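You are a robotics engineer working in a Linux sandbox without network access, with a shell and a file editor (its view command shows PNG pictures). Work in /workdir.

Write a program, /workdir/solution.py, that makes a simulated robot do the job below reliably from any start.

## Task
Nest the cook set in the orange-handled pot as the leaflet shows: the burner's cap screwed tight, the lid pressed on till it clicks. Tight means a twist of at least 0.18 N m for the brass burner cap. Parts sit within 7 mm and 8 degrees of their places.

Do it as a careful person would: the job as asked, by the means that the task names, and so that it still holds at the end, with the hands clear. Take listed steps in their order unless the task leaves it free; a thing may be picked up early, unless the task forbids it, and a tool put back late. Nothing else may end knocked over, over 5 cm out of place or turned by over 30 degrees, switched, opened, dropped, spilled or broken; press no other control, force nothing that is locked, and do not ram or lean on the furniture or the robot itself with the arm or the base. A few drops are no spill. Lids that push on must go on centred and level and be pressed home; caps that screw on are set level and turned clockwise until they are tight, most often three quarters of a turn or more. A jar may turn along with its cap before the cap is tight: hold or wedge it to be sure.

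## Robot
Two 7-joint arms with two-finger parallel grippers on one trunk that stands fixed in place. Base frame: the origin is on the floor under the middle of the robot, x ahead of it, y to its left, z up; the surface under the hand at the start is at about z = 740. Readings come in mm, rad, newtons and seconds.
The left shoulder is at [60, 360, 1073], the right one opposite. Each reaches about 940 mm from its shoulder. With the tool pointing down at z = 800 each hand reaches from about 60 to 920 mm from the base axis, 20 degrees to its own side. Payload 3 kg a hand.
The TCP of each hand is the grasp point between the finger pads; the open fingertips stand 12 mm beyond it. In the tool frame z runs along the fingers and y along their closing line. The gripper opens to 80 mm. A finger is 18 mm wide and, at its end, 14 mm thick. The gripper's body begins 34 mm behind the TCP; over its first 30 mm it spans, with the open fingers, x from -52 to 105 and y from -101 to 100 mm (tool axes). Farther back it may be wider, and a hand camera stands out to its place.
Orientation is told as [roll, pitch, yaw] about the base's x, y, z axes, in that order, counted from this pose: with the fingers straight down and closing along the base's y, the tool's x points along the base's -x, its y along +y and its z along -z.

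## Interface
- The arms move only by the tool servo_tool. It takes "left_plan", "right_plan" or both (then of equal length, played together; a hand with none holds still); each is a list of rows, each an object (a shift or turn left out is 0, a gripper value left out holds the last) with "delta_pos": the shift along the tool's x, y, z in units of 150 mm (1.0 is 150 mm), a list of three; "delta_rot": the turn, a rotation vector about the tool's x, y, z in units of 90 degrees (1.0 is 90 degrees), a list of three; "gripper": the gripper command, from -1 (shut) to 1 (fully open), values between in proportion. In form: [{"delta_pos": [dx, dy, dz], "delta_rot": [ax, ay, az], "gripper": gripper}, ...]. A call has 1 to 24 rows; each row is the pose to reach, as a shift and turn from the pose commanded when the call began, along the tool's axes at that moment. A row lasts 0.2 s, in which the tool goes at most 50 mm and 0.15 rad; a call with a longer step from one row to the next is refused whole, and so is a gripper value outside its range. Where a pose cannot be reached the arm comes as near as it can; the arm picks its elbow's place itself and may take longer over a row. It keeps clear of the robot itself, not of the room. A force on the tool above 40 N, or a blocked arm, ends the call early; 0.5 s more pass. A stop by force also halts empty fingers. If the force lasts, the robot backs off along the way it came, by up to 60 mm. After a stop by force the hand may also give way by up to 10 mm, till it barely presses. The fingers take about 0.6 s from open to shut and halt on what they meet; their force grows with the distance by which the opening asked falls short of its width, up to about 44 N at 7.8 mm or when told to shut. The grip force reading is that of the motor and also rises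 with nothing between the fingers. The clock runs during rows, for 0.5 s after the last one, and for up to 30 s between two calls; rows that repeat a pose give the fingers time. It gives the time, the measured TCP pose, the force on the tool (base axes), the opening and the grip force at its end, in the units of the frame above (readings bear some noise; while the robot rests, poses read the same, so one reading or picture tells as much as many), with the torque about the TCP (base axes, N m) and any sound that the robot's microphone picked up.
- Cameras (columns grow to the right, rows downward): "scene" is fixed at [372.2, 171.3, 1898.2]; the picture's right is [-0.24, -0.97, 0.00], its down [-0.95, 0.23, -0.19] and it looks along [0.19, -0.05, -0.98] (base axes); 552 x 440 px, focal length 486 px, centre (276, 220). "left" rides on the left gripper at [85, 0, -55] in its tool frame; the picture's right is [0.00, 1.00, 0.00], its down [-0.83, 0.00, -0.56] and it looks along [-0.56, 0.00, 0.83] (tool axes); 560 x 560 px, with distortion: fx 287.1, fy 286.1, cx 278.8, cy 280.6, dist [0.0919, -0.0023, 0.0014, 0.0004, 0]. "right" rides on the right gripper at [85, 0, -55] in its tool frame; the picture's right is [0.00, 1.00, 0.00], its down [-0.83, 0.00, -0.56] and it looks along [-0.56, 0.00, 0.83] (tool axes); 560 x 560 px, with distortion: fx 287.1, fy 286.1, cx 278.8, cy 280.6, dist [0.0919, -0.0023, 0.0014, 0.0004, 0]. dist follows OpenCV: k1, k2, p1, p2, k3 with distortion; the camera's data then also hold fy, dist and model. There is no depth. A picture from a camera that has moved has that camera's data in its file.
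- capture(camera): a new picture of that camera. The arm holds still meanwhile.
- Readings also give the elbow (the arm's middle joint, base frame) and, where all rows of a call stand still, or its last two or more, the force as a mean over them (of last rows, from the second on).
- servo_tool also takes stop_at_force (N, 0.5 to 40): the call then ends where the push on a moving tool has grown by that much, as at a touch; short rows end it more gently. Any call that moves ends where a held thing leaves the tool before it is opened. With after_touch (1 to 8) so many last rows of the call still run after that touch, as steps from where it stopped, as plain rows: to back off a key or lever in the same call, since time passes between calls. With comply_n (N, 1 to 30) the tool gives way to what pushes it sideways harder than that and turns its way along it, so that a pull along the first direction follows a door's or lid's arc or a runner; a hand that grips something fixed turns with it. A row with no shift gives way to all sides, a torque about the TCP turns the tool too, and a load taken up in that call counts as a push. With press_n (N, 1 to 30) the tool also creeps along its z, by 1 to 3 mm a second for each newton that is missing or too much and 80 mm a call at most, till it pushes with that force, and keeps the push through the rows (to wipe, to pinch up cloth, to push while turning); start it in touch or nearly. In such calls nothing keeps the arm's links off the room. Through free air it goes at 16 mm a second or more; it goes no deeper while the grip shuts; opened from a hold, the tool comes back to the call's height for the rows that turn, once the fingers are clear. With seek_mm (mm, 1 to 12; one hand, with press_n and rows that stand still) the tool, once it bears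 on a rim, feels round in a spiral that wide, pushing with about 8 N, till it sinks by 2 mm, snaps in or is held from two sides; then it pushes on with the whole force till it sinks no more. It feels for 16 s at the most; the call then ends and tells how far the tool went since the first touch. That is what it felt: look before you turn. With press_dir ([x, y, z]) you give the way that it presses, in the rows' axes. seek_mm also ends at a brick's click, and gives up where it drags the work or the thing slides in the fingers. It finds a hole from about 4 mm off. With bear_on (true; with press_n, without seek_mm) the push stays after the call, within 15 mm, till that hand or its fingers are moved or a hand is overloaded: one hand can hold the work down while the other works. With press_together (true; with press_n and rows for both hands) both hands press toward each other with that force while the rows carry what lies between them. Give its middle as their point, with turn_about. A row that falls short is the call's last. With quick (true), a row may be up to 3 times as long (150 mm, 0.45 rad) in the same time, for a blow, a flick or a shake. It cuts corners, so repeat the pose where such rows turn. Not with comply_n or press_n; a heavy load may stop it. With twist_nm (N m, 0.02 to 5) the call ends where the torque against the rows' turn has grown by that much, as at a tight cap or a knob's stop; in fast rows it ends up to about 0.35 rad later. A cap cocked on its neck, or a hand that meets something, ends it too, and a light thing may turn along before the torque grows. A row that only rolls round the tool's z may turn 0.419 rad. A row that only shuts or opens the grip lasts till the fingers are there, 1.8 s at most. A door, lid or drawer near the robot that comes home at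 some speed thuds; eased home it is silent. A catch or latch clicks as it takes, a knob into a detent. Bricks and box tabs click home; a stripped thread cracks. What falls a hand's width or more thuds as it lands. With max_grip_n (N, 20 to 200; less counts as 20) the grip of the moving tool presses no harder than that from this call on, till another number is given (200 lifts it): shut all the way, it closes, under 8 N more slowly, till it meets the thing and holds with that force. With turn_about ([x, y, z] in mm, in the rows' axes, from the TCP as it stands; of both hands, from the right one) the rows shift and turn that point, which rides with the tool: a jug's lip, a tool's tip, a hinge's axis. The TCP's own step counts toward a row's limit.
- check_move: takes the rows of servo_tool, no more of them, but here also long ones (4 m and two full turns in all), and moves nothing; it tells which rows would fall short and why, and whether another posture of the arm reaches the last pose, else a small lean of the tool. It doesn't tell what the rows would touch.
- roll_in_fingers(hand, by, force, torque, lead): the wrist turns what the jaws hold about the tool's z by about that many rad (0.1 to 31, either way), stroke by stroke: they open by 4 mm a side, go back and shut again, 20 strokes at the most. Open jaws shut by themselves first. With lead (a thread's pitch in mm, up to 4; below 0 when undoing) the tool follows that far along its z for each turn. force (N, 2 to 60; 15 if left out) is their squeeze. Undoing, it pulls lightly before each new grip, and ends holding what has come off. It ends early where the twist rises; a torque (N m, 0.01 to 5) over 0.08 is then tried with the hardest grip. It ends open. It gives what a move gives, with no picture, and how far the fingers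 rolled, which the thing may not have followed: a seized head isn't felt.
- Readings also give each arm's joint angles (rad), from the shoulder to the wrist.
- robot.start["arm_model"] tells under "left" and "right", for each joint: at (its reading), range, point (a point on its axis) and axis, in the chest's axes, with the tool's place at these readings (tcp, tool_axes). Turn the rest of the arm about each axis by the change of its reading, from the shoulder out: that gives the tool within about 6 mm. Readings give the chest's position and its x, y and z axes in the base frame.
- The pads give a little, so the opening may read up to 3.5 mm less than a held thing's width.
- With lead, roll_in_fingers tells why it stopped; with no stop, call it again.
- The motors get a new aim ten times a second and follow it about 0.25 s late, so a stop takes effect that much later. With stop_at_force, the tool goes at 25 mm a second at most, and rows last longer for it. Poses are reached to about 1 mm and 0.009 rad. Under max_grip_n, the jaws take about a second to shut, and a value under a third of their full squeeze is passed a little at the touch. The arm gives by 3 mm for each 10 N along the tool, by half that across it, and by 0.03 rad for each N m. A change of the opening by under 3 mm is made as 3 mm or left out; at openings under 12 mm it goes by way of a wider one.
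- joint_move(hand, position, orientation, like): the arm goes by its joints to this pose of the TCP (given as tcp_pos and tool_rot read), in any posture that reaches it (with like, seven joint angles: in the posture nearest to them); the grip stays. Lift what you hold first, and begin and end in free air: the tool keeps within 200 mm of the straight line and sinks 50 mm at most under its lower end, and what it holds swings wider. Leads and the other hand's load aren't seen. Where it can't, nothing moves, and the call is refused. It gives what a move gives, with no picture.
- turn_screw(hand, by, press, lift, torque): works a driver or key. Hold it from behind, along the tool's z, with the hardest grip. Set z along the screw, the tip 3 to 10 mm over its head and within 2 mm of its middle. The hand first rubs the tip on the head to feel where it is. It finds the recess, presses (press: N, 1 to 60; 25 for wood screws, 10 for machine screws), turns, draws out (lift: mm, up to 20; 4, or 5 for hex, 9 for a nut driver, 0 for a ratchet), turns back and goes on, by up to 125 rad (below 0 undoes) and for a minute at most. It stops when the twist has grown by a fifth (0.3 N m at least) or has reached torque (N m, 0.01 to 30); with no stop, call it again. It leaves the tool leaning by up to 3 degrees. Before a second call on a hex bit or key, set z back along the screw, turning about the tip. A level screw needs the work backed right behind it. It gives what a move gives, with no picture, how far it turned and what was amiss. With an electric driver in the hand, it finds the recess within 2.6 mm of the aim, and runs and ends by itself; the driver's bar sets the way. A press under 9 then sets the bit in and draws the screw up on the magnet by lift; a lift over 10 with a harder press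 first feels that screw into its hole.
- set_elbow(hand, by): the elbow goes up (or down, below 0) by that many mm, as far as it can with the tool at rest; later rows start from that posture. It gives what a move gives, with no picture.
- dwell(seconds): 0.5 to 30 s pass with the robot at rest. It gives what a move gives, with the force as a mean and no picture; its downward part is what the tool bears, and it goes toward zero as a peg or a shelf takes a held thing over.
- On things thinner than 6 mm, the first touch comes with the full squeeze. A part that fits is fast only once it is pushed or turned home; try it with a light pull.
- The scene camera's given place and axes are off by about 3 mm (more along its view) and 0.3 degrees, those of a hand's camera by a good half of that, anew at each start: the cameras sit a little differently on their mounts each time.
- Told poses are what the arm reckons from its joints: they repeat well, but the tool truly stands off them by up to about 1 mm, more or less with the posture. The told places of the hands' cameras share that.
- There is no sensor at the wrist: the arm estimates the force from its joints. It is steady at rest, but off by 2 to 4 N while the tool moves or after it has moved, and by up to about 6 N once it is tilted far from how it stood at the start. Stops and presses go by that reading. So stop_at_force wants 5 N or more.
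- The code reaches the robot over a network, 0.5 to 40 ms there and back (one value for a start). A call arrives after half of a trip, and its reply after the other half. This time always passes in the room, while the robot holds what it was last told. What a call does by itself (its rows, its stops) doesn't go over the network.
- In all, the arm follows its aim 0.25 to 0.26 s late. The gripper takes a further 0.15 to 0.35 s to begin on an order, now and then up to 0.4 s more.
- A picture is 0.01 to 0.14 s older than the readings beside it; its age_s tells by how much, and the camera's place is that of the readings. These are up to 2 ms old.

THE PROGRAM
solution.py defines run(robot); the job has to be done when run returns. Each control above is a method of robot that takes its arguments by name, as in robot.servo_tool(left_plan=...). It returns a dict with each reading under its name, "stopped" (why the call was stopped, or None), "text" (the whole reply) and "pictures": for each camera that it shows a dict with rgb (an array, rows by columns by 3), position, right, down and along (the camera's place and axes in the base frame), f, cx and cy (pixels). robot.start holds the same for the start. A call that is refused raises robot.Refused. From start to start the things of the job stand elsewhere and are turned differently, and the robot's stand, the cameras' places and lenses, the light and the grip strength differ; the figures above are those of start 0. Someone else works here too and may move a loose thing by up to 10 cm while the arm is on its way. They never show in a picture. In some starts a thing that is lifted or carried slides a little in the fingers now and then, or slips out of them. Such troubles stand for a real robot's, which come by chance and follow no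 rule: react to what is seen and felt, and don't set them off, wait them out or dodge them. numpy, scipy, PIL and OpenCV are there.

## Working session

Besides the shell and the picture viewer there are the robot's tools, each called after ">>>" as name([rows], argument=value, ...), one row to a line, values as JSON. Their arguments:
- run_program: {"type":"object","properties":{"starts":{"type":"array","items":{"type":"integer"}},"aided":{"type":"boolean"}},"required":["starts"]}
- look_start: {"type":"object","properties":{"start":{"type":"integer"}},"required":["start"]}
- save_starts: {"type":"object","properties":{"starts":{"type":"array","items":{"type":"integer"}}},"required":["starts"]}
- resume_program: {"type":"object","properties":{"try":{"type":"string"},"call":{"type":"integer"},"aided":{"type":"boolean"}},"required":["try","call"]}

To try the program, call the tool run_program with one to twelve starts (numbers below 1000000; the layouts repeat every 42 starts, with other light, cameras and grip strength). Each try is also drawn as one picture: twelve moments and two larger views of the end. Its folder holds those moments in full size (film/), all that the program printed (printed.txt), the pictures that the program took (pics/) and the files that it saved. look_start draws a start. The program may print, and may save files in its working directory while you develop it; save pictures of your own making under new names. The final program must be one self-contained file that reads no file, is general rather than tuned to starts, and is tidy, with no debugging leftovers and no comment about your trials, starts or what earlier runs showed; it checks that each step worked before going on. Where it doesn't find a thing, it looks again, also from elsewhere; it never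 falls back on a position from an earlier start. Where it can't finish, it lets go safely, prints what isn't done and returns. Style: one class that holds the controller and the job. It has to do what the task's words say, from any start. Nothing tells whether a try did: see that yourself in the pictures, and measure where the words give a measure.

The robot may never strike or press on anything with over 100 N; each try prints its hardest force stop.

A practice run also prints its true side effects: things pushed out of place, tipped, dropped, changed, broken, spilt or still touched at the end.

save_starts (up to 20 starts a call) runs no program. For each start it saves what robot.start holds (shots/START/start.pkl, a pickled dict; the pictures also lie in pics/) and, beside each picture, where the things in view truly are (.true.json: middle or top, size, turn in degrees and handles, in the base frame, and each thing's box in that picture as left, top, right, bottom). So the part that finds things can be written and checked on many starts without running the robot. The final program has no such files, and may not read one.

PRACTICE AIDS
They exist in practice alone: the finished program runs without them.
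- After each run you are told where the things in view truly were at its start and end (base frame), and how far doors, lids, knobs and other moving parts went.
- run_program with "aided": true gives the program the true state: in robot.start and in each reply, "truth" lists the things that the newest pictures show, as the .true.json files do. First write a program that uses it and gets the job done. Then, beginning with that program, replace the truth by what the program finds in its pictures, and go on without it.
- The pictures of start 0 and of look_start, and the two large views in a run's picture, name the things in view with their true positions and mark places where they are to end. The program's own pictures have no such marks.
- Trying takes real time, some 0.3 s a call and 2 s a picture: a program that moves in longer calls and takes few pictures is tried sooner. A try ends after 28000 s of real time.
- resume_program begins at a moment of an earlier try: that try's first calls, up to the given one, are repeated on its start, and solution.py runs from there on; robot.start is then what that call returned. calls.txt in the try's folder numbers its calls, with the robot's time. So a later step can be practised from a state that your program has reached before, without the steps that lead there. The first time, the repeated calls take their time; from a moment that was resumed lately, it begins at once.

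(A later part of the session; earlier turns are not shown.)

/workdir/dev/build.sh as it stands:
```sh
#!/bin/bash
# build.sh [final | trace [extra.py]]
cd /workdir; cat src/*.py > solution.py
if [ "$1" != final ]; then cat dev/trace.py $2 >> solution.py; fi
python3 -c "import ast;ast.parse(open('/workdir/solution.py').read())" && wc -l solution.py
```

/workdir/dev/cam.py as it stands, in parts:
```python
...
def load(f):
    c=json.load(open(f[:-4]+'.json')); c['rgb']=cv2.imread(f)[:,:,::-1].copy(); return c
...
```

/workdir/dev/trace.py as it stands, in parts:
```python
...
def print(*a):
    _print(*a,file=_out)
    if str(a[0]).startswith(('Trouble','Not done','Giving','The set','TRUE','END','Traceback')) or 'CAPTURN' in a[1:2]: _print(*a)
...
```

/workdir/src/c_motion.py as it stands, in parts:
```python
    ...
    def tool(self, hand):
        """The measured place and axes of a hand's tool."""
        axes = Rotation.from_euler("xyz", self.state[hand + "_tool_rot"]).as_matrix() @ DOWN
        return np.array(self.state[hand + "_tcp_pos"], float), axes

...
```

>>> run_program(starts=[54,55,56,58,60,61,62,63], aided=true)

```text
start 54: the program ran to its end; ended at 1075 s after 562 calls; force stops 0; side effects: none; picture: runs/030_start54/film.png
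truly, at the start (base frame, mm): orange-handled pot middle [621.0, 22.0, 795.0], turned 82.0 degrees; bright inner pot middle [650.0, 210.0, 790.0], turned -110.0 degrees; green camp bowl middle [647.0, -195.0, 786.0], turned 100.0 degrees; orange camp bowl middle [838.0, 322.0, 782.0], turned 13.0 degrees; brass spirit burner middle [750.0, -65.0, 774.0], turned -175.0 degrees; black simmer ring middle [824.0, 81.0, 761.0], turned 129.0 degrees; red windshield middle [641.0, 430.0, 777.0], turned 6.0 degrees; brass burner cap middle [878.0, -191.0, 761.0], turned -80.0 degrees; cook set lid middle [820.0, -413.0, 769.0], turned -173.0 degrees; cook set board middle [766.0, 19.0, 747.0], turned -92.0 degrees
truly, at the end (base frame, mm): orange-handled pot middle [650.0, 15.0, 795.0], turned 85.0 degrees; bright inner pot middle [645.0, 16.0, 793.0], turned -123.0 degrees; green camp bowl middle [648.0, 14.0, 793.0], turned 107.0 degrees; orange camp bowl middle [647.0, 15.0, 793.0], turned -27.0 degrees; brass spirit burner middle [647.0, 15.0, 790.0], turned 16.0 degrees; black simmer ring middle [648.0, 15.0, 809.0], turned -67.0 degrees; red windshield middle [647.0, 16.0, 795.0], turned -39.0 degrees; brass burner cap middle [647.0, 15.0, 807.0], turned -141.0 degrees; cook set lid middle [647.0, 16.0, 843.0], turned -178.0 degrees
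Trouble: SLIP orange bowl ['move', 'rise', 'pick', 'nest'] call 122
Trouble: the orange bowl slipped out of the fingers
Trouble: DROP cap 0.77 rel pot [ 18.5  20.8 822. ] tilt 16 call 238
Trouble: SLIP cap ['aim', 'put_in', 'nest'] call 238
Trouble: the cap slipped out of the fingers
[321 613s] CAPTURN 874.0
[334 635s] CAPTURN 888.0
Trouble: DROP ring 0.56 rel pot [ 27.5  -7.2 825. ] tilt 11 call 362
Trouble: SLIP ring ['aim', 'put_in', 'nest'] call 362
Trouble: the ring slipped out of the fingers
Trouble: DROP windshield 0.61 rel pot [ 97.5 175.8 779. ] tilt 180 call 418
Trouble: SLIP windshield ['aim', 'put_in', 'nest'] call 418
Trouble: the windshield slipped out of the fingers
Trouble: SLIP windshield ['move', 'rise', 'pick', 'nest'] call 453
Trouble: the windshield slipped out of the fingers
Trouble: DROP lid 0.50 rel pot [  79.5 -134.2  769. ] tilt 0 call 512
Trouble: SLIP lid ['aim', 'put_in', 'nest'] call 512
Trouble: the lid slipped out of the fingers
The set is nested, the cap tight and the lid home.
TRUE inn(-2,1) gre(1,-1) ora(0,-0) bur(0,-0) cap(0,-0) rin(1,-0) win(0,1 t180) lid(0,1)
END calls 562 pics 145 clock 1075 cpu 134

start 55: the program ran to its end; ended at 952 s after 469 calls; force stops 0; side effects: cook shield is still touched; picture: runs/030_start55/film.png
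truly, at the start (base frame, mm): orange-handled pot middle [635.0, -10.0, 795.0], turned -90.0 degrees; bright inner pot middle [576.0, 177.0, 790.0], turned -116.0 degrees; green camp bowl middle [608.0, -195.0, 786.0], turned -90.0 degrees; orange camp bowl middle [812.0, 372.0, 782.0], turned 154.0 degrees; brass spirit burner middle [792.0, -60.0, 774.0], turned 151.0 degrees; black simmer ring middle [763.0, 165.0, 761.0], turned 137.0 degrees; red windshield middle [523.0, 423.0, 773.0], turned -125.0 degrees; brass burner cap middle [729.0, -219.0, 761.0], turned -180.0 degrees; cook set lid middle [723.0, -395.0, 769.0], turned 65.0 degrees; cook set board middle [668.0, -10.0, 747.0], turned -90.0 degrees
truly, at the end (base frame, mm): orange-handled pot middle [635.0, -10.0, 795.0], turned -90.0 degrees; bright inner pot middle [638.0, -11.0, 793.0], turned -126.0 degrees; green camp bowl middle [638.0, -10.0, 793.0], turned -74.0 degrees; orange camp bowl middle [638.0, -11.0, 793.0], turned 114.0 degrees; brass spirit burner middle [638.0, -11.0, 790.0], turned -2.0 degrees; black simmer ring middle [638.0, -10.0, 809.0], turned 122.0 degrees; red windshield middle [686.0, -35.0, 888.0], turned -169.0 degrees; brass burner cap middle [638.0, -11.0, 807.0], turned -92.0 degrees; cook set lid middle [723.0, -395.0, 769.0], turned 65.0 degrees; cook set board middle [668.0, -10.0, 747.0], turned -90.0 degrees; cook set leaflet middle [943.0, -10.0, 873.0], turned -90.0 degrees; green hiking shorts middle [529.0, -692.0, 773.0], its own corners (two of the hem, then the upper outer ends) [[482.0, -682.0, 741.0], [487.0, -799.0, 741.0], [596.0, -814.0, 745.0], [622.0, -665.0, 743.0]], the middle of its top edge [551.0, -769.0, 741.0], 19% lying open
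Trouble: DROP cap 0.91 rel pot [ 15.5  22.  821. ] tilt 15 call 178
Trouble: SLIP cap ['aim', 'put_in', 'nest'] call 178
Trouble: the cap slipped out of the fingers
[271 516s] CAPTURN 878.0
[299 561s] CAPTURN 890.0
Trouble: DROP ring 0.91 rel pot [ 19.5 -30.  827. ] tilt 15 call 312
Trouble: SLIP ring ['aim', 'put_in', 'nest'] call 312
Trouble: the ring slipped out of the fingers
Trouble: DROP windshield 0.84 rel pot [ 24.5 -11.  850. ] tilt 15 call 366
Trouble: SLIP windshield ['aim', 'put_in', 'nest'] call 366
Trouble: the windshield slipped out of the fingers
Trouble: the left hand fell short of its aim (None)
Trouble: the left hand fell short of its aim (None)
Trouble: the left hand fell short of its aim (None)
Trouble: the left hand fell short of its aim (None)
Giving up: the left hand fell short of its aim (None)
Trouble: the left hand fell short of its aim (None)
Trouble: the left hand fell short of its aim (None)
Trouble: the left hand fell short of its aim (None)
Not done: press the lid home, nest the windshield, nest the lid
TRUE inn(-0,-1) gre(-0,0) ora(-0,-1) bur(-0,-1) cap(-0,-1) rin(-0,0)
END calls 469 pics 115 clock 952 cpu 163

start 56: the program ran to its end; ended at 1913 s after 681 calls; force stops 0; side effects: none; picture: runs/030_start56/film.png
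truly, at the start (base frame, mm): orange-handled pot middle [564.0, -23.0, 795.0], turned -77.0 degrees; bright inner pot middle [613.0, 180.0, 790.0], turned -90.0 degrees; green camp bowl middle [638.0, -190.0, 786.0], turned 2.0 degrees; orange camp bowl middle [807.0, 324.0, 782.0], turned 106.0 degrees; brass spirit burner middle [774.0, -83.0, 774.0], turned -83.0 degrees; black simmer ring middle [740.0, 194.0, 761.0], turned 126.0 degrees; red windshield middle [632.0, 429.0, 779.0], turned -167.0 degrees; brass burner cap middle [750.0, -176.0, 761.0], turned 98.0 degrees; cook set lid middle [580.0, -376.0, 769.0], turned -43.0 degrees; cook set board middle [668.0, -10.0, 747.0], turned -90.0 degrees
truly, at the end (base frame, mm): orange-handled pot middle [563.0, -22.0, 795.0], turned -77.0 degrees; bright inner pot middle [563.0, -21.0, 793.0], turned -158.0 degrees; green camp bowl middle [565.0, -23.0, 793.0], turned 14.0 degrees; orange camp bowl middle [564.0, -26.0, 793.0], turned 83.0 degrees; brass spirit burner middle [561.0, -47.0, 790.0], turned 50.0 degrees; black simmer ring middle [740.0, 194.0, 761.0], turned 126.0 degrees; red windshield middle [632.0, 429.0, 779.0], turned -167.0 degrees; brass burner cap middle [750.0, -176.0, 761.0], turned 98.0 degrees; cook set lid middle [580.0, -376.0, 769.0], turned -43.0 degrees; green hiking shorts middle [529.0, -693.0, 773.0], its own corners (two of the hem, then the upper outer ends) [[481.0, -683.0, 741.0], [487.0, -800.0, 741.0], [596.0, -814.0, 745.0], [622.0, -665.0, 743.0]], the middle of its top edge [550.0, -769.0, 741.0], 19% lying open
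Trouble: DROP inner pot 0.80 rel pot [122.6 -44.8 826. ] tilt 48 call 53
Trouble: SLIP inner pot ['aim', 'put_in', 'nest'] call 53
Trouble: the inner pot slipped out of the fingers
Trouble: DROP green bowl 0.89 rel pot [ 62.6  29.2 866. ] tilt 0 call 114
Trouble: SLIP green bowl ['aim', 'put_in', 'nest'] call 114
Trouble: the green bowl slipped out of the fingers
Trouble: DROP orange bowl 0.94 rel pot [ 54.6 -30.8 862. ] tilt 0 call 166
Trouble: SLIP orange bowl ['aim', 'put_in', 'nest'] call 166
Trouble: the orange bowl slipped out of the fingers
Trouble: DROP burner 0.90 rel pot [ -5.4 -25.8 790. ] tilt 180 call 210
Trouble: SLIP burner ['aim', 'put_in', 'nest'] call 210
Trouble: the burner slipped out of the fingers
Trouble: nowhere to be seen: burner
Trouble: nowhere to be seen: burner
Trouble: nowhere to be seen: burner
Trouble: nowhere to be seen: burner
Giving up: nowhere to be seen: burner
Not done: tighten the cap, press the lid home, nest the burner, nest the cap, nest the ring, nest the windshield, nest the lid
TRUE inn(-3,0) gre(-1,-2) ora(-2,-5) bur(-5,-26 t180)
END calls 681 pics 264 clock 1913 cpu 668

start 58: the program ran to its end; ended at 1737 s after 602 calls; force stops 0; side effects: none; picture: runs/030_start58/film.png
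truly, at the start (base frame, mm): orange-handled pot middle [599.0, 38.0, 795.0], turned 125.0 degrees; bright inner pot middle [519.0, 237.0, 790.0], turned 12.0 degrees; green camp bowl middle [602.0, -153.0, 786.0], turned -89.0 degrees; orange camp bowl middle [721.0, 449.0, 782.0], turned -15.0 degrees; brass spirit burner middle [766.0, 12.0, 774.0], turned 0.0 degrees; black simmer ring middle [706.0, 208.0, 761.0], turned 171.0 degrees; red windshield middle [556.0, 421.0, 779.0], turned 82.0 degrees; brass burner cap middle [789.0, -108.0, 761.0], turned -39.0 degrees; cook set lid middle [721.0, -334.0, 769.0], turned 30.0 degrees; cook set board middle [658.0, 33.0, 747.0], turned -89.0 degrees
truly, at the end (base frame, mm): orange-handled pot middle [599.0, 38.0, 795.0], turned 125.0 degrees; bright inner pot middle [595.0, 35.0, 793.0], turned 1.0 degrees; green camp bowl middle [595.0, 35.0, 793.0], turned -77.0 degrees; orange camp bowl middle [596.0, 38.0, 793.0], turned -48.0 degrees; brass spirit burner middle [612.0, 52.0, 790.0], turned -101.0 degrees; black simmer ring middle [706.0, 208.0, 761.0], turned 171.0 degrees; red windshield middle [556.0, 421.0, 779.0], turned 82.0 degrees; brass burner cap middle [789.0, -108.0, 761.0], turned -39.0 degrees; cook set lid middle [721.0, -334.0, 769.0], turned 30.0 degrees; green hiking shorts middle [529.0, -642.0, 773.0], its own corners (two of the hem, then the upper outer ends) [[482.0, -632.0, 741.0], [487.0, -749.0, 741.0], [596.0, -764.0, 745.0], [622.0, -615.0, 743.0]], the middle of its top edge [551.0, -719.0, 741.0], 19% lying open
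Trouble: DROP orange bowl 0.89 rel pot [ 56.9 -26.  862. ] tilt 0 call 93
Trouble: SLIP orange bowl ['aim', 'put_in', 'nest'] call 93
Trouble: the orange bowl slipped out of the fingers
Trouble: DROP burner 0.78 rel pot [ 15.9  16.  790. ] tilt 180 call 133
Trouble: SLIP burner ['aim', 'put_in', 'nest'] call 133
Trouble: the burner slipped out of the fingers
Trouble: nowhere to be seen: burner
Trouble: nowhere to be seen: burner
Trouble: nowhere to be seen: burner
Trouble: nowhere to be seen: burner
Giving up: nowhere to be seen: burner
Not done: tighten the cap, press the lid home, nest the burner, nest the cap, nest the ring, nest the windshield, nest the lid
TRUE inn(-1,-1) gre(-1,-1) ora(-0,2) bur(16,16 t180)
END calls 602 pics 248 clock 1737 cpu 642

start 60: the program ran to its end; ended at 1840 s after 670 calls; force stops 0; side effects: none; picture: runs/030_start60/film.png
truly, at the start (base frame, mm): orange-handled pot middle [655.0, -121.0, 795.0], turned -28.0 degrees; bright inner pot middle [656.0, 66.0, 790.0], turned -89.0 degrees; green camp bowl middle [596.0, -382.0, 786.0], turned 79.0 degrees; orange camp bowl middle [761.0, 292.0, 782.0], turned 93.0 degrees; brass spirit burner middle [818.0, -137.0, 774.0], turned 151.0 degrees; black simmer ring middle [799.0, 70.0, 761.0], turned 11.0 degrees; red windshield middle [621.0, 239.0, 779.0], turned 32.0 degrees; brass burner cap middle [717.0, -268.0, 761.0], turned 4.0 degrees; cook set lid middle [801.0, -527.0, 769.0], turned -112.0 degrees
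truly, at the end (base frame, mm): orange-handled pot middle [655.0, -121.0, 795.0], turned -28.0 degrees; bright inner pot middle [654.0, -120.0, 793.0], turned -129.0 degrees; green camp bowl middle [655.0, -118.0, 793.0], turned 125.0 degrees; orange camp bowl middle [652.0, -119.0, 793.0], turned 34.0 degrees; brass spirit burner middle [632.0, -125.0, 790.0], turned 143.0 degrees; black simmer ring middle [799.0, 70.0, 761.0], turned 11.0 degrees; red windshield middle [621.0, 239.0, 779.0], turned 32.0 degrees; brass burner cap middle [717.0, -268.0, 761.0], turned 4.0 degrees; cook set lid middle [801.0, -527.0, 769.0], turned -112.0 degrees
truly, parts that move: door lever turns from 0 (shut) to 40 (open) degrees: -0 at the start, -0 to -0 on the way, -0 at the end
Trouble: DROP green bowl 0.50 rel pot [   0.4 -116.1  821. ] tilt 67 call 75
Trouble: SLIP green bowl ['aim', 'put_in', 'nest'] call 75
Trouble: the green bowl slipped out of the fingers
Trouble: DROP orange bowl 0.89 rel pot [ 28.4 -56.1 862. ] tilt 0 call 142
Trouble: SLIP orange bowl ['aim', 'put_in', 'nest'] call 142
Trouble: the orange bowl slipped out of the fingers
Trouble: DROP burner 0.56 rel pot [-24.6  -7.1 790. ] tilt 180 call 199
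Trouble: SLIP burner ['aim', 'put_in', 'nest'] call 199
Trouble: the burner slipped out of the fingers
Trouble: nowhere to be seen: burner
Trouble: nowhere to be seen: burner
Trouble: nowhere to be seen: burner
Trouble: nowhere to be seen: burner
Giving up: nowhere to be seen: burner
Not done: tighten the cap, press the lid home, nest the burner, nest the cap, nest the ring, nest the windshield, nest the lid
TRUE inn(-3,-2) gre(-2,-0) ora(-5,-1) bur(-25,-7 t180)
END calls 670 pics 261 clock 1840 cpu 661

start 61: the program ran to its end; ended at 1698 s after 646 calls; force stops 0; side effects: none; picture: runs/030_start61/film.png
truly, at the start (base frame, mm): orange-handled pot middle [596.0, 34.0, 795.0], turned 53.0 degrees; bright inner pot middle [594.0, 276.0, 790.0], turned -97.0 degrees; green camp bowl middle [566.0, -164.0, 786.0], turned 100.0 degrees; orange camp bowl middle [778.0, 484.0, 782.0], turned -69.0 degrees; brass spirit burner middle [779.0, -20.0, 774.0], turned -134.0 degrees; black simmer ring middle [795.0, 259.0, 761.0], turned 99.0 degrees; red windshield middle [578.0, 457.0, 779.0], turned 47.0 degrees; brass burner cap middle [724.0, -165.0, 761.0], turned 59.0 degrees; cook set lid middle [694.0, -345.0, 769.0], turned -59.0 degrees; cook set board middle [701.0, 46.0, 747.0], turned -88.0 degrees
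truly, at the end (base frame, mm): orange-handled pot middle [596.0, 34.0, 795.0], turned 53.0 degrees; bright inner pot middle [593.0, 35.0, 793.0], turned -116.0 degrees; green camp bowl middle [594.0, 35.0, 793.0], turned 110.0 degrees; orange camp bowl middle [595.0, 34.0, 793.0], turned -105.0 degrees; brass spirit burner middle [595.0, 35.0, 790.0], turned -165.0 degrees; black simmer ring middle [795.0, 259.0, 761.0], turned 99.0 degrees; red windshield middle [578.0, 457.0, 779.0], turned 47.0 degrees; brass burner cap middle [630.0, 22.0, 825.0], turned 64.0 degrees; cook set lid middle [694.0, -345.0, 769.0], turned -59.0 degrees; green hiking shorts middle [579.0, -642.0, 773.0], its own corners (two of the hem, then the upper outer ends) [[532.0, -632.0, 741.0], [537.0, -749.0, 741.0], [646.0, -764.0, 745.0], [672.0, -615.0, 743.0]], the middle of its top edge [601.0, -719.0, 741.0], 19% lying open
Trouble: DROP cap 0.58 rel pot [ 36.8 -14.1 825. ] tilt 23 call 175
Trouble: SLIP cap ['aim', 'put_in', 'nest'] call 175
Trouble: the cap slipped out of the fingers
Trouble: nowhere to be seen: cap
Trouble: nowhere to be seen: cap
Trouble: nowhere to be seen: cap
Trouble: nowhere to be seen: cap
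Giving up: nowhere to be seen: cap
Not done: tighten the cap, press the lid home, nest the cap, nest the ring, nest the windshield, nest the lid
TRUE inn(-0,-1) gre(1,-1) ora(2,-2) bur(2,-1) cap(37,-14 t23)
END calls 646 pics 253 clock 1698 cpu 512

start 62: the program ran to its end; ended at 1857 s after 670 calls; force stops 0; side effects: none; picture: runs/030_start62/film.png
truly, at the start (base frame, mm): orange-handled pot middle [631.0, -117.0, 795.0], turned -83.0 degrees; bright inner pot middle [627.0, 55.0, 790.0], turned -89.0 degrees; green camp bowl middle [624.0, -296.0, 786.0], turned -157.0 degrees; orange camp bowl middle [839.0, 219.0, 782.0], turned 29.0 degrees; brass spirit burner middle [812.0, -212.0, 774.0], turned -129.0 degrees; black simmer ring middle [797.0, -86.0, 761.0], turned 13.0 degrees; red windshield middle [668.0, 335.0, 776.0], turned -112.0 degrees; brass burner cap middle [828.0, -305.0, 761.0], turned 100.0 degrees; cook set lid middle [802.0, -516.0, 769.0], turned -136.0 degrees; cook set board middle [715.0, -118.0, 747.0], turned -90.0 degrees
truly, at the end (base frame, mm): orange-handled pot middle [631.0, -117.0, 795.0], turned -83.0 degrees; bright inner pot middle [634.0, -115.0, 793.0], turned -93.0 degrees; green camp bowl middle [633.0, -116.0, 793.0], turned -144.0 degrees; orange camp bowl middle [634.0, -116.0, 793.0], turned 6.0 degrees; brass spirit burner middle [781.0, -140.0, 774.0], turned -68.0 degrees; black simmer ring middle [797.0, -86.0, 761.0], turned 13.0 degrees; red windshield middle [668.0, 335.0, 776.0], turned -112.0 degrees; brass burner cap middle [828.0, -305.0, 761.0], turned 100.0 degrees; cook set lid middle [802.0, -516.0, 769.0], turned -136.0 degrees
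Trouble: DROP inner pot 0.60 rel pot [ 50.5  12.6 870. ] tilt 0 call 54
Trouble: SLIP inner pot ['aim', 'put_in', 'nest'] call 54
Trouble: the inner pot slipped out of the fingers
Trouble: DROP green bowl 0.56 rel pot [ 54.5 -13.4 866. ] tilt 0 call 100
Trouble: SLIP green bowl ['aim', 'put_in', 'nest'] call 100
Trouble: the green bowl slipped out of the fingers
Trouble: DROP orange bowl 0.69 rel pot [ 71.5  11.6 862. ] tilt 0 call 143
Trouble: SLIP orange bowl ['aim', 'put_in', 'nest'] call 143
Trouble: the orange bowl slipped out of the fingers
Trouble: DROP burner 0.50 rel pot [146.5 -23.4 774. ] tilt 180 call 200
Trouble: SLIP burner ['aim', 'put_in', 'nest'] call 200
Trouble: the burner slipped out of the fingers
Trouble: nowhere to be seen: burner
Trouble: nowhere to be seen: burner
Trouble: nowhere to be seen: burner
Trouble: nowhere to be seen: burner
Giving up: nowhere to be seen: burner
Not done: tighten the cap, press the lid home, nest the burner, nest the cap, nest the ring, nest the windshield, nest the lid
TRUE inn(-0,2) gre(-1,1) ora(-0,1)
END calls 670 pics 262 clock 1857 cpu 676

start 63: the program ran to its end; ended at 540 s after 227 calls; force stops 0; side effects: none; picture: runs/030_start63/film.png
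truly, at the start (base frame, mm): orange-handled pot middle [538.0, -26.0, 795.0], turned -97.0 degrees; bright inner pot middle [554.0, 175.0, 790.0], turned -154.0 degrees; green camp bowl middle [610.0, -194.0, 786.0], turned -90.0 degrees; orange camp bowl middle [768.0, 341.0, 782.0], turned -21.0 degrees; brass spirit burner middle [780.0, -96.0, 774.0], turned 164.0 degrees; black simmer ring middle [709.0, 46.0, 761.0], turned 180.0 degrees; red windshield middle [575.0, 450.0, 775.0], turned -33.0 degrees; brass burner cap middle [765.0, -223.0, 761.0], turned -90.0 degrees; cook set lid middle [696.0, -412.0, 769.0], turned -24.0 degrees; cook set board middle [669.0, -8.0, 747.0], turned -90.0 degrees
truly, at the end (base frame, mm): orange-handled pot middle [538.0, -26.0, 795.0], turned -97.0 degrees; bright inner pot middle [540.0, -24.0, 793.0], turned -163.0 degrees; green camp bowl middle [691.0, -26.0, 816.0], turned -88.0 degrees; orange camp bowl middle [768.0, 341.0, 782.0], turned -21.0 degrees; brass spirit burner middle [780.0, -96.0, 774.0], turned 164.0 degrees; black simmer ring middle [709.0, 46.0, 761.0], turned 180.0 degrees; red windshield middle [575.0, 450.0, 775.0], turned -33.0 degrees; brass burner cap middle [765.0, -223.0, 761.0], turned -90.0 degrees; cook set lid middle [696.0, -412.0, 769.0], turned -24.0 degrees; green hiking shorts middle [529.0, -692.0, 773.0], its own corners (two of the hem, then the upper outer ends) [[482.0, -682.0, 741.0], [487.0, -799.0, 741.0], [596.0, -814.0, 745.0], [622.0, -665.0, 743.0]], the middle of its top edge [551.0, -769.0, 741.0], 19% lying open
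Trouble: DROP inner pot 0.70 rel pot [ 66.5 -21.6 870. ] tilt 0 call 53
Trouble: SLIP inner pot ['aim', 'put_in', 'nest'] call 53
Trouble: the inner pot slipped out of the fingers
Trouble: DROP green bowl 0.50 rel pot [149.5   0.4 816. ] tilt 89 call 102
Trouble: SLIP green bowl ['aim', 'put_in', 'nest'] call 102
Trouble: the green bowl slipped out of the fingers
Trouble: the left hand fell short of its aim (None)
Trouble: the left hand fell short of its aim (None)
Trouble: the left hand fell short of its aim (None)
Trouble: the left hand fell short of its aim (None)
Giving up: the left hand fell short of its aim (None)
Not done: tighten the cap, press the lid home, nest the green bowl, nest the orange bowl, nest the burner, nest the cap, nest the ring, nest the windshield, nest the lid
TRUE inn(-1,2)
END calls 227 pics 80 clock 540 cpu 139
```

```bash
cd /workdir
for s in 55 61 63; do echo --- $s; awk '/DROP/{n=NR} {l[NR]=$0} END{for(i=n;i<=n+26&&i<=NR;i++)print l[i]}' runs/030_start$s/trace.txt | cut -c1-200; done
```

```text
--- 55
Trouble: DROP windshield 0.84 rel pot [ 24.5 -11.  850. ] tilt 15 call 366
Trouble: SLIP windshield ['aim', 'put_in', 'nest'] call 366
Trouble: the windshield slipped out of the fingers
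[376 704s]  heap [668.3 -24.6 828. ] t14.7 0.31
[376 704s] FALLEN windshield False [686.8 -24.5 855. ] t0.0 err [23.8 -3.5 29. ] T15
[395 749s]  heap [667.9 -25.3 827.1] t14.1 0.06
[403 794s]  heap [669.6 -24.2 828.6] t16.4 0.33
[403 794s] FALLEN windshield False [686.8 -24.5 855. ] t0.0 err [23.8 -3.5 29. ] T15
[412 826s]  heap [667.8 -23.6 827.5] t12.7 0.30
[412 826s] FALLEN windshield False [686.8 -24.5 855. ] t0.0 err [23.8 -3.5 29. ] T15
[431 870s]  heap [668.3 -26.  830.9] t16.1 0.06
[439 908s]  heap [669.3 -24.3 828.8] t16.0 0.34
[439 908s] FALLEN windshield True [669.3 -24.3 828.8] t16.0 err [ 0.2 -0.6  1.9] T15
[439 908s] survey {'pot': '[638.1  -9.9 755. ] t0.0', 'lid': '[ 723.2 -396.8  755. ] t0.0', 'windshield': '[669.3 -24.3 828.8] t16.0'}
[439 908s] GRIP windshield left yaw -1.42 side -1 slant 0.00 True 1.3
[443 932s]  locate windshield [667.9 -24.7 826.9] t14.1 off 2.4 sc 0.82 err [-0.6 -1.7  0.2] T15
[445 933s]  locate windshield [668.1 -24.5 827.3] t14.4 off 0.5 sc 0.81 err [-0.6 -1.5  0.6] T15
Trouble: the left hand fell short of its aim (None)
[452 942s]  load windshield was [ 0.2 44.6 50.2] t0.2 now [-2.3 43.9 49.3] t1.8 sc 0.69 gap 2.3 err [-0.7 -2.3  1.1] T3
[452 942s]  spot [ 726. -124.  755.] from [686.  -38.4 865.1]
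Trouble: the left hand fell short of its aim (None)
[455 944s]  load windshield was [-2.3 43.9 49.3] t1.8 now [-2.  43.7 49. ] t1.8 sc 0.72 gap 2.3 err [-0.9 -2.1  1.4] T3
[455 944s]  spot [ 726. -124.  755.] from [685.7 -38.2 865.4]
Trouble: the left hand fell short of its aim (None)
[458 945s]  load windshield was [-2.  43.7 49. ] t1.8 now [-1.4 44.8 48.9] t0.8 sc 0.74 gap 2.3 err [-0.4 -1.6  1.5] T3
[458 945s]  spot [ 702. -140.  755.] from [686.6 -37.3 865.5]
Trouble: the left hand fell short of its aim (None)
--- 61
Trouble: DROP cap 0.58 rel pot [ 36.8 -14.1 825. ] tilt 23 call 175
Trouble: SLIP cap ['aim', 'put_in', 'nest'] call 175
Trouble: the cap slipped out of the fingers
[186 344s]  heap [631.   20.1 819.3] t21.3 0.29
[186 344s] FALLEN cap False [616.  58. 855.] t0.0 err [-14.   36.   36.5] T23
[203 376s]  heap [631.5  20.6 820.5] t23.0 0.06
[213 420s]  heap [631.3  20.1 819.5] t22.2 0.23
[213 420s] FALLEN cap False [616.  58. 855.] t0.0 err [-14.   36.   36.5] T23
[222 449s]  heap [631.1  20.2 819.9] t21.5 0.29
[222 449s] FALLEN cap False [616.  58. 855.] t0.0 err [-14.   36.   36.5] T23
[239 483s]  heap [631.9  20.9 819.8] t20.8 0.05
[249 523s]  heap [631.5  20.1 820.2] t21.7 0.29
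[249 523s] FALLEN cap False [616.  58. 855.] t0.0 err [-14.   36.   36.5] T23
[258 551s]  heap [631.5  20.1 820.4] t21.3 0.30
[258 551s] FALLEN cap False [616.  58. 855.] t0.0 err [-14.   36.   36.5] T23
[275 581s]  heap [631.1  20.7 820.7] t22.4 0.16
[285 619s]  heap [631.6  20.3 820.6] t21.9 0.29
[285 619s] FALLEN cap False [616.  58. 855.] t0.0 err [-14.   36.   36.5] T23
[294 647s]  heap [631.5  20.  820.7] t21.6 0.31
[294 647s] FALLEN cap False [616.  58. 855.] t0.0 err [-14.   36.   36.5] T23
Trouble: nowhere to be seen: cap
[303 675s]  heap [631.5  20.2 820.4] t21.0 0.31
[303 675s] FALLEN cap False [616.  58. 855.] t0.0 err [-14.   36.   36.5] T23
[320 708s]  heap [631.9  20.4 820.8] t24.0 0.06
[330 759s]  heap [631.5  20.2 820.5] t22.1 0.27
[330 759s] FALLEN cap False [616.  58. 855.] t0.0 err [-14.   36.   36.5] T23
[339 790s]  heap [631.5  20.2 820.6] t21.3 0.31
--- 63
Trouble: DROP green bowl 0.50 rel pot [149.5   0.4 816. ] tilt 89 call 102
Trouble: SLIP green bowl ['aim', 'put_in', 'nest'] call 102
Trouble: the green bowl slipped out of the fingers
[113 235s]  heap [660.5 -25.9 816.2] t89.3 0.40
[113 235s] FALLEN green bowl True [660.5 -25.9 816.2] t89.3 err [-0.   1.3  0.6] T89
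[130 272s] survey {'pot': '[541.9 -25.6 755. ] t0.0', 'orange bowl': '[769.1 341.2 755. ] t0.0', 'burner': '[782.2 -97.  755. ] t0.0', 'cap': '[ 766.6 -224.4  755. ] t0.0', 'ring': '[709.8  45.  755. 
[130 272s] GRIP green bowl left yaw -0.67 side 1 slant -0.90 False 48.1
Trouble: the left hand fell short of its aim (None)
[142 314s]  heap [662.2 -28.  815.9] t89.4 0.40
[142 314s] FALLEN green bowl True [662.2 -28.  815.9] t89.4 err [ 1.7 -1.   0.2] T89
[161 354s] survey {'pot': '[542.  -25.7 755. ] t0.0', 'orange bowl': '[769.4 341.4 755. ] t0.0', 'burner': '[782.3 -97.  755. ] t0.0', 'cap': '[ 766.7 -224.5  755. ] t0.0', 'ring': '[710.1  45.2 755. 
[161 354s] GRIP green bowl left yaw -0.68 side 1 slant -0.90 False 54.2
Trouble: the left hand fell short of its aim (None)
[173 394s]  heap [661.9 -28.  816.2] t89.7 0.40
[173 394s] FALLEN green bowl True [661.9 -28.  816.2] t89.7 err [ 1.4 -0.9  0.4] T89
[192 433s] survey {'pot': '[541.7 -25.  755. ] t0.0', 'orange bowl': '[769.3 341.6 755. ] t0.0', 'burner': '[782.2 -96.9 755. ] t0.0', 'cap': '[ 766.7 -224.2  755. ] t0.0', 'ring': '[710.2  45.3 755. 
[192 433s] GRIP green bowl left yaw -1.13 side -1 slant -0.90 False 54.1
Trouble: the left hand fell short of its aim (None)
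[204 476s]  heap [662.1 -28.  815.9] t89.5 0.41
[204 476s] FALLEN green bowl True [662.1 -28.  815.9] t89.5 err [ 1.6 -1.   0.2] T89
[223 515s] survey {'pot': '[541.8 -27.3 755. ] t0.0', 'orange bowl': '[769.4 341.6 755. ] t0.0', 'burner': '[782.2 -96.8 755. ] t0.0', 'cap': '[ 766.7 -224.2  755. ] t0.0', 'ring': '[710.3  45.2 755. 
[223 515s] GRIP green bowl left yaw -0.68 side 1 slant -0.90 False 56.5
Trouble: the left hand fell short of its aim (None)
Giving up: the left hand fell short of its aim (None)
Not done: tighten the cap, press the lid home, nest the green bowl, nest the orange bowl, nest the burner, nest the cap, nest the ring, nest the windshield, nest the lid
TRUE inn(-1,2)
END calls 227 pics 80 clock 540 cpu 139
```

```bash
cd /workdir; grep -h -E "heap|FALLEN|GRIP.*slant -?0\.[1-9]|GRIP.* [2-9]\.[0-9]$" runs/030_start{54,55,60,62}/trace.txt | grep -v "burner False" | cut -c1-150 | awk 'NR<=60'; tail -5 runs/030_start55/calls.txt | cut -c1-400
```

```text
[131 241s]  heap [779.3 390.8 755.8] t0.4 0.71
[131 241s] FALLEN orange bowl True [779.6 390.8 755. ] t0.0 err [-0.4 -1.2 -0.5] T0
[175 329s] GRIP burner right yaw 2.02 side 1 slant -0.15 False 1.6
[211 391s] GRIP cap right yaw 2.88 side 1 slant 0.45 False 2.0
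[249 463s]  heap [667.2  37.  815.6] t14.2 0.40
[249 463s] FALLEN cap True [667.2  37.  815.6] t14.2 err [ 0.1 -0.2 -0.1] T16
[249 463s] GRIP cap left yaw 0.47 side 1 slant 0.00 True 2.9
[334 635s] GRIP ring left yaw -2.88 side 1 slant 0.30 False 1.8
[372 703s]  heap [675.8   7.6 820.7] t11.7 0.34
[372 703s] FALLEN ring True [675.8   7.6 820.7] t11.7 err [-0.4 -0.3  1.6] T11
[372 703s] GRIP ring left yaw -3.50 side 1 slant 0.00 True 2.6
[427 811s]  heap [744.2 189.5 755.1] t2.0 0.56
[427 811s] FALLEN windshield True [745.7 188.1 755. ] t0.0 err [ 0.7 -2.9  0. ] T180
[462 885s]  heap [747.6 188.5 753.2] t4.6 0.40
[462 885s] FALLEN windshield True [743.8 188.1 755. ] t0.0 err [-0.2 -0.9  0. ] T180
[520 994s]  heap [ 727.  -118.9  756.3] t0.2 0.70
[520 994s] FALLEN lid True [ 727.1 -118.9  755. ] t0.0 err [0.1 0.1 0. ] T0
[129 236s] GRIP burner right yaw 2.46 side 1 slant 0.15 False 1.6
[189 342s]  heap [655.4  11.3 815.5] t13.1 0.40
[189 342s] FALLEN cap True [655.4  11.3 815.5] t13.1 err [ 0.4 -1.8  0.9] T15
[189 342s] GRIP cap right yaw 0.51 side 1 slant 0.00 True 2.9
[322 606s]  heap [659.2 -42.2 822.2] t16.4 0.35
[322 606s] FALLEN ring True [659.2 -42.2 822.2] t16.4 err [ 0.3 -0.8  0.9] T15
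[322 606s] GRIP ring right yaw 2.11 side 1 slant 0.00 True 3.4
[376 704s]  heap [668.3 -24.6 828. ] t14.7 0.31
[376 704s] FALLEN windshield False [686.8 -24.5 855. ] t0.0 err [23.8 -3.5 29. ] T15
[395 749s]  heap [667.9 -25.3 827.1] t14.1 0.06
[403 794s]  heap [669.6 -24.2 828.6] t16.4 0.33
[403 794s] FALLEN windshield False [686.8 -24.5 855. ] t0.0 err [23.8 -3.5 29. ] T15
[412 826s]  heap [667.8 -23.6 827.5] t12.7 0.30
[412 826s] FALLEN windshield False [686.8 -24.5 855. ] t0.0 err [23.8 -3.5 29. ] T15
[431 870s]  heap [668.3 -26.  830.9] t16.1 0.06
[439 908s]  heap [669.3 -24.3 828.8] t16.0 0.34
[439 908s] FALLEN windshield True [669.3 -24.3 828.8] t16.0 err [ 0.2 -0.6  1.9] T15
[84 169s]  heap [ 646.  -206.8  808.8] t66.2 0.49
[84 169s] FALLEN green bowl True [ 646.  -206.8  808.8] t66.2 err [ 0.2 -0.6  1.1] T66
[84 169s] GRIP green bowl right yaw 1.42 side 1 slant 0.45 False 1.8
[153 298s]  heap [ 684.8 -172.7  836.1] t1.2 0.52
[153 298s] FALLEN orange bowl True [ 684.8 -172.7  836.1] t1.2 err [-0.2  0.8  0.6] T0
[172 335s] GRIP burner right yaw 2.51 side 1 slant 0.15 False 1.6
[209 395s]  heap [ 633.5 -131.9  791.6] t44.7 0.27
[228 434s]  heap [ 629.8 -139.3  800.6] t48.2 0.11
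[236 477s]  heap [ 632.1 -133.1  793.3] t44.4 0.18
[245 508s]  heap [ 635.9 -133.3  824.8] t88.0 0.27
[264 550s]  heap [ 632.1 -139.3  782.2] t58.5 0.03
[272 583s]  heap [ 630.4 -137.   805.7] t62.7 0.19
[281 613s]  heap [ 636.2 -133.   825.1] t87.9 0.28
[300 651s]  heap [ 628.1 -138.2  806.8] t57.3 0.14
[308 689s]  heap [ 633.8 -136.2  802.8] t60.0 0.18
[317 721s]  heap [ 634.6 -131.3  791. ] t44.2 0.27
[326 752s]  heap [ 638.9 -131.7  805.3] t88.9 0.27
[345 794s]  heap [ 627.7 -117.2  789.8] t44.8 0.10
[353 838s]  heap [ 634.6 -131.2  791. ] t41.3 0.21
[362 869s]  heap [ 634.2 -131.7  791.6] t44.3 0.27
[381 913s]  heap [ 630.9 -119.4  790.4] t111.9 0.03
[389 948s]  heap [ 635.6 -131.3  791.8] t43.4 0.22
[398 979s]  heap [ 638.1 -132.   807.4] t88.2 0.27
[417 1018s]  heap [ 628.7 -134.8  798.9] t57.4 0.14
[425 1056s]  heap [ 628.5 -117.9  791.1] t41.1 0.18
[434 1087s]  heap [ 634.3 -131.6  791.1] t44.2 0.28
465 949.2 s servo_tool
466 950.0 s servo_tool
467 950.0 s capture
468 950.8 s servo_tool
469 951.6 s servo_tool
```

```bash
cd /workdir; python3 - <<'E'
import json, numpy as np
np.set_printoptions(precision=2,suppress=True)
log=[e for e in json.load(open('runs/030_start55/log.json')) if e]
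for e in log[-9:]: print(e['call'],e['hand'],np.array(e['p']),np.array(e['R'])[:,0],np.array(e['R'])[:,2])
E
sed -n '444,456p' runs/030_start55/calls.txt; tail -22 runs/030_start55/trace.txt | cut -c1-200; ls runs/030_start55/film
```

```text
439 right [668.4 -25.8 989.8] [0.94 0.34 0.  ] [ 0. -0. -1.]
443 left [583.8 -13.5 972.1] [-0.12  0.98 -0.15] [ 0.25 -0.11 -0.96]
445 left [599.1 -23.2 924.6] [-0.13  0.98 -0.11] [ 0.23 -0.08 -0.97]
452 left [640.5 -44.4 912.6] [-0.21  0.98 -0.03] [ 0.04 -0.02 -1.  ]
455 left [640.5 -44.4 912.6] [-0.21  0.98 -0.03] [ 0.04 -0.02 -1.  ]
458 left [640.4 -44.4 912.6] [-0.21  0.98 -0.03] [ 0.04 -0.02 -1.  ]
461 left [640.4 -44.4 912.6] [-0.21  0.98 -0.03] [ 0.04 -0.02 -1.  ]
464 left [640.5 -44.4 912.6] [-0.21  0.98 -0.03] [ 0.04 -0.02 -1.  ]
467 left [640.5 -44.4 912.6] [-0.21  0.98 -0.03] [ 0.04 -0.02 -1.  ]
444 932.9 s servo_tool
445 932.9 s capture
446 934.6 s servo_tool
447 937.2 s servo_tool
448 938.3 s servo_tool
449 939.8 s servo_tool
450 941.1 s servo_tool
451 941.9 s servo_tool
452 941.9 s capture
453 942.8 s servo_tool
454 943.5 s servo_tool
455 943.5 s capture
456 944.4 s servo_tool
[452 942s]  load windshield was [ 0.2 44.6 50.2] t0.2 now [-2.3 43.9 49.3] t1.8 sc 0.69 gap 2.3 err [-0.7 -2.3  1.1] T3
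[452 942s]  spot [ 726. -124.  755.] from [686.  -38.4 865.1]
Trouble: the left hand fell short of its aim (None)
[455 944s]  load windshield was [-2.3 43.9 49.3] t1.8 now [-2.  43.7 49. ] t1.8 sc 0.72 gap 2.3 err [-0.9 -2.1  1.4] T3
[455 944s]  spot [ 726. -124.  755.] from [685.7 -38.2 865.4]
Trouble: the left hand fell short of its aim (None)
[458 945s]  load windshield was [-2.  43.7 49. ] t1.8 now [-1.4 44.8 48.9] t0.8 sc 0.74 gap 2.3 err [-0.4 -1.6  1.5] T3
[458 945s]  spot [ 702. -140.  755.] from [686.6 -37.3 865.5]
Trouble: the left hand fell short of its aim (None)
Giving up: the left hand fell short of its aim (None)
[461 947s]  load windshield was [-1.4 44.8 48.9] t0.8 now [-1.4 44.9 49. ] t0.8 sc 0.75 gap 2.3 err [-0.4 -1.6  1.4] T3
[461 947s]  spot [ 702. -140.  755.] from [686.7 -37.3 865.5]
Trouble: the left hand fell short of its aim (None)
[464 948s]  load windshield was [-1.4 44.9 49. ] t0.8 now [-1.4 44.8 48.9] t0.8 sc 0.74 gap 2.3 err [-0.4 -1.6  1.5] T3
[464 948s]  spot [ 702. -140.  755.] from [686.7 -37.3 865.5]
Trouble: the left hand fell short of its aim (None)
[467 950s]  load windshield was [-1.4 44.8 48.9] t0.8 now [-1.4 44.7 48.9] t0.8 sc 0.75 gap 2.3 err [-0.4 -1.6  1.5] T3
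[467 950s]  spot [ 702. -140.  755.] from [686.6 -37.3 865.5]
Trouble: the left hand fell short of its aim (None)
Not done: press the lid home, nest the windshield, nest the lid
TRUE inn(-0,-1) gre(-0,0) ora(-0,-1) bur(-0,-1) cap(-0,-1) rin(-0,0)
END calls 469 pics 115 clock 952 cpu 163
00_0s.png
01_54s.png
02_81s.png
03_121s.png
04_173s.png
05_247s.png
06_312s.png
07_417s.png
08_580s.png
09_723s.png
10_826s.png
11_952s.png
```

View /workdir/runs/030_start55/film.png

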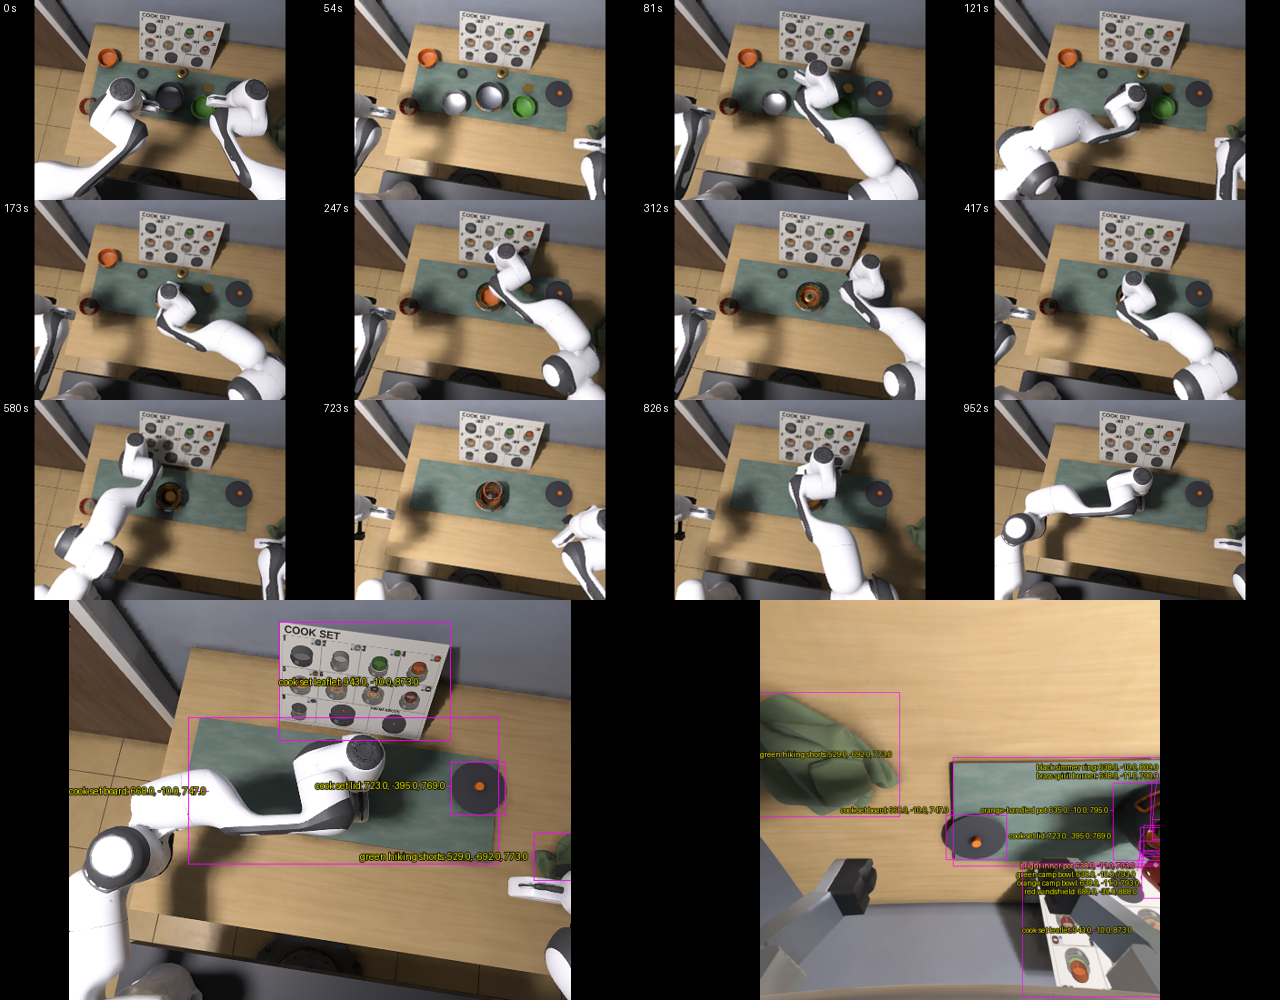

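```bash
cd /workdir; cat > dev/b1.py <<'E'
def _body(j):
    h='left'; R=j.robot.r
    def show(t,r=None):
        if r: j.state.update(r); _print(t,'TEXT',r['text'][:420].replace('\n',' | '))
        _print(t,j.tool(h)[0],'q',[round(x,2) for x in j.state[h+'_joint angles']],'elbow',j.state[h+'_elbow'])
    show('start')
    rows=[{'delta_pos':[0,0,-0.1*k],'gripper':-1} for k in (1,2,3)]
    r=R.check_move(left_plan=rows); _print('CHECK',{k:v for k,v in r.items() if k!='pictures'})
    show('up',R.servo_tool(left_plan=rows))
    rows=[{'delta_pos':[0,0.1*k,0],'gripper':-1} for k in (1,2,3)]
    show('y',R.servo_tool(left_plan=rows))
    try: show('elbow',R.set_elbow(hand=h,by=300))
    except R.Refused as e: _print('refused',e)
    try: show('joint',R.joint_move(hand=h,position=[600,100,1050],orientation=[0,0,-1.0],like=[0.4,0.2,0,1.9,0,1.0,-0.6]))
    except R.Refused as e: _print('refused',e)
E
python3 dev/res.py 030_start55 452 dev/b1.py
```

```text
1430 solution.py
```

>>> resume_program(try="030_start55", call=452, aided=true)

```text
start 55: the program ran to its end; ended at 950 s after 5 calls; force stops 0; side effects: cook shield is still touched; picture: runs/031_start55/film.png
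truly, at the start (base frame, mm): orange-handled pot middle [635.0, -10.0, 795.0], turned -90.0 degrees; bright inner pot middle [576.0, 177.0, 790.0], turned -116.0 degrees; green camp bowl middle [608.0, -195.0, 786.0], turned -90.0 degrees; orange camp bowl middle [812.0, 372.0, 782.0], turned 154.0 degrees; brass spirit burner middle [792.0, -60.0, 774.0], turned 151.0 degrees; black simmer ring middle [763.0, 165.0, 761.0], turned 137.0 degrees; red windshield middle [523.0, 423.0, 773.0], turned -125.0 degrees; brass burner cap middle [729.0, -219.0, 761.0], turned -180.0 degrees; cook set lid middle [723.0, -395.0, 769.0], turned 65.0 degrees; cook set board middle [668.0, -10.0, 747.0], turned -90.0 degrees
truly, at the end (base frame, mm): orange-handled pot middle [635.0, -10.0, 795.0], turned -90.0 degrees; bright inner pot middle [638.0, -11.0, 793.0], turned -126.0 degrees; green camp bowl middle [638.0, -10.0, 793.0], turned -74.0 degrees; orange camp bowl middle [638.0, -11.0, 793.0], turned 114.0 degrees; brass spirit burner middle [638.0, -11.0, 790.0], turned -2.0 degrees; black simmer ring middle [638.0, -10.0, 809.0], turned 122.0 degrees; red windshield middle [638.0, 125.0, 1024.0], turned -149.0 degrees; brass burner cap middle [638.0, -11.0, 807.0], turned -92.0 degrees; cook set lid middle [723.0, -395.0, 769.0], turned 65.0 degrees; cook set board middle [668.0, -10.0, 747.0], turned -90.0 degrees; cook set leaflet middle [943.0, -10.0, 873.0], turned -90.0 degrees; green hiking shorts middle [529.0, -692.0, 773.0], its own corners (two of the hem, then the upper outer ends) [[482.0, -682.0, 741.0], [487.0, -799.0, 741.0], [596.0, -814.0, 745.0], [622.0, -665.0, 743.0]], the middle of its top edge [551.0, -769.0, 741.0], 19% lying open
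': 859.0, 'own_corners': [[482.0, -682.0, 741.0], [487.0, -799.0, 741.0], [596.0, -814.0, 745.0], [622.0, -665.0, 743.0]], 'lies_open': 0.19, 'neck': [551.0, -769.0, 741.0]}]}
up TEXT clock: 943.1 | left_tcp_pos: [638.4, -43.3, 958.2] | left_tool_rot: [0.038, -0.026, -1.363] | left_force: [-0.3, -2.1, 0.0] | left_ft_torque: [0.27, 0.0, -0.04] | left_finger_gap: 2.3 | left_gripper_force: 36.1 | left_joint angles: [2.854, -1.388, -1.548, 1.477, -1.424, 1.576, -0.168] | left_elbow: [381.0, 369.0, 1132.1] | right_tcp_pos: [429.6, -439.7, 1090.6] | right_tool_rot: [0.001, 0.005, -0.002] | right_force: [-0.7, -0.4, -2.1] | rig
up [638.4 -43.3 958.2] q [2.85, -1.39, -1.55, 1.48, -1.42, 1.58, -0.17] elbow [381.0, 369.0, 1132.1]
y TEXT clock: 943.8 | left_tcp_pos: [644.8, -41.5, 957.5] | left_tool_rot: [0.042, -0.026, -1.363] | left_force: [-0.4, -1.7, -0.6] | left_ft_torque: [0.2, -0.05, -0.09] | left_finger_gap: 2.3 | left_gripper_force: 35.7 | left_joint angles: [2.859, -1.388, -1.553, 1.459, -1.426, 1.574, -0.182] | left_elbow: [380.9, 367.0, 1131.9] | left hand out of reach, approached as far as the arm can: row 1 (row 1: joint 1 at its end (1 is at the shoulde
y [644.8 -41.5 957.5] q [2.86, -1.39, -1.55, 1.46, -1.43, 1.57, -0.18] elbow [380.9, 367.0, 1131.9]
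elbow TEXT clock: 944.7 | left_tcp_pos: [645.2, -40.6, 957.5] | left_tool_rot: [0.044, -0.028, -1.363] | left_force: [0.1, -1.7, 0.2] | left_ft_torque: [0.18, -0.03, -0.11] | left_finger_gap: 2.3 | left_gripper_force: 36.3 | left_joint angles: [2.855, -1.344, -1.595, 1.464, -1.381, 1.536, -0.185] | left_elbow: [379.0, 368.0, 1141.9] | left hand out of reach, approached as far as the arm can: row 1 | right_tcp_pos: [429.6, -439.7, 1090.6] | right_too
elbow [645.2 -40.6 957.5] q [2.85, -1.34, -1.59, 1.46, -1.38, 1.54, -0.18] elbow [379.0, 368.0, 1141.9]
joint TEXT clock: 949.8 | left_tcp_pos: [600.2, 100.6, 1050.0] | left_tool_rot: [0.002, 0.002, -1.006] | left_force: [-0.5, -2.2, 1.3] | left_ft_torque: [0.35, -0.16, -0.02] | left_finger_gap: 2.3 | left_gripper_force: 36.2 | left_joint angles: [0.522, 0.173, -0.077, 1.902, 0.012, 1.068, -0.565] | left_elbow: [180.0, 298.0, 1370.1] | right_tcp_pos: [429.5, -439.8, 1090.6] | right_tool_rot: [0.001, 0.005, -0.002] | right_force: [-0.4, 1.1, -1.9] | righ
joint [ 600.2  100.6 1050. ] q [0.52, 0.17, -0.08, 1.9, 0.01, 1.07, -0.56] elbow [180.0, 298.0, 1370.1]
TRUE inn(-0,-1) gre(-0,0) ora(-0,-1) bur(-0,-1) cap(-0,-1) rin(-0,0)
END calls 452 pics 0 clock 950 cpu 1
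```

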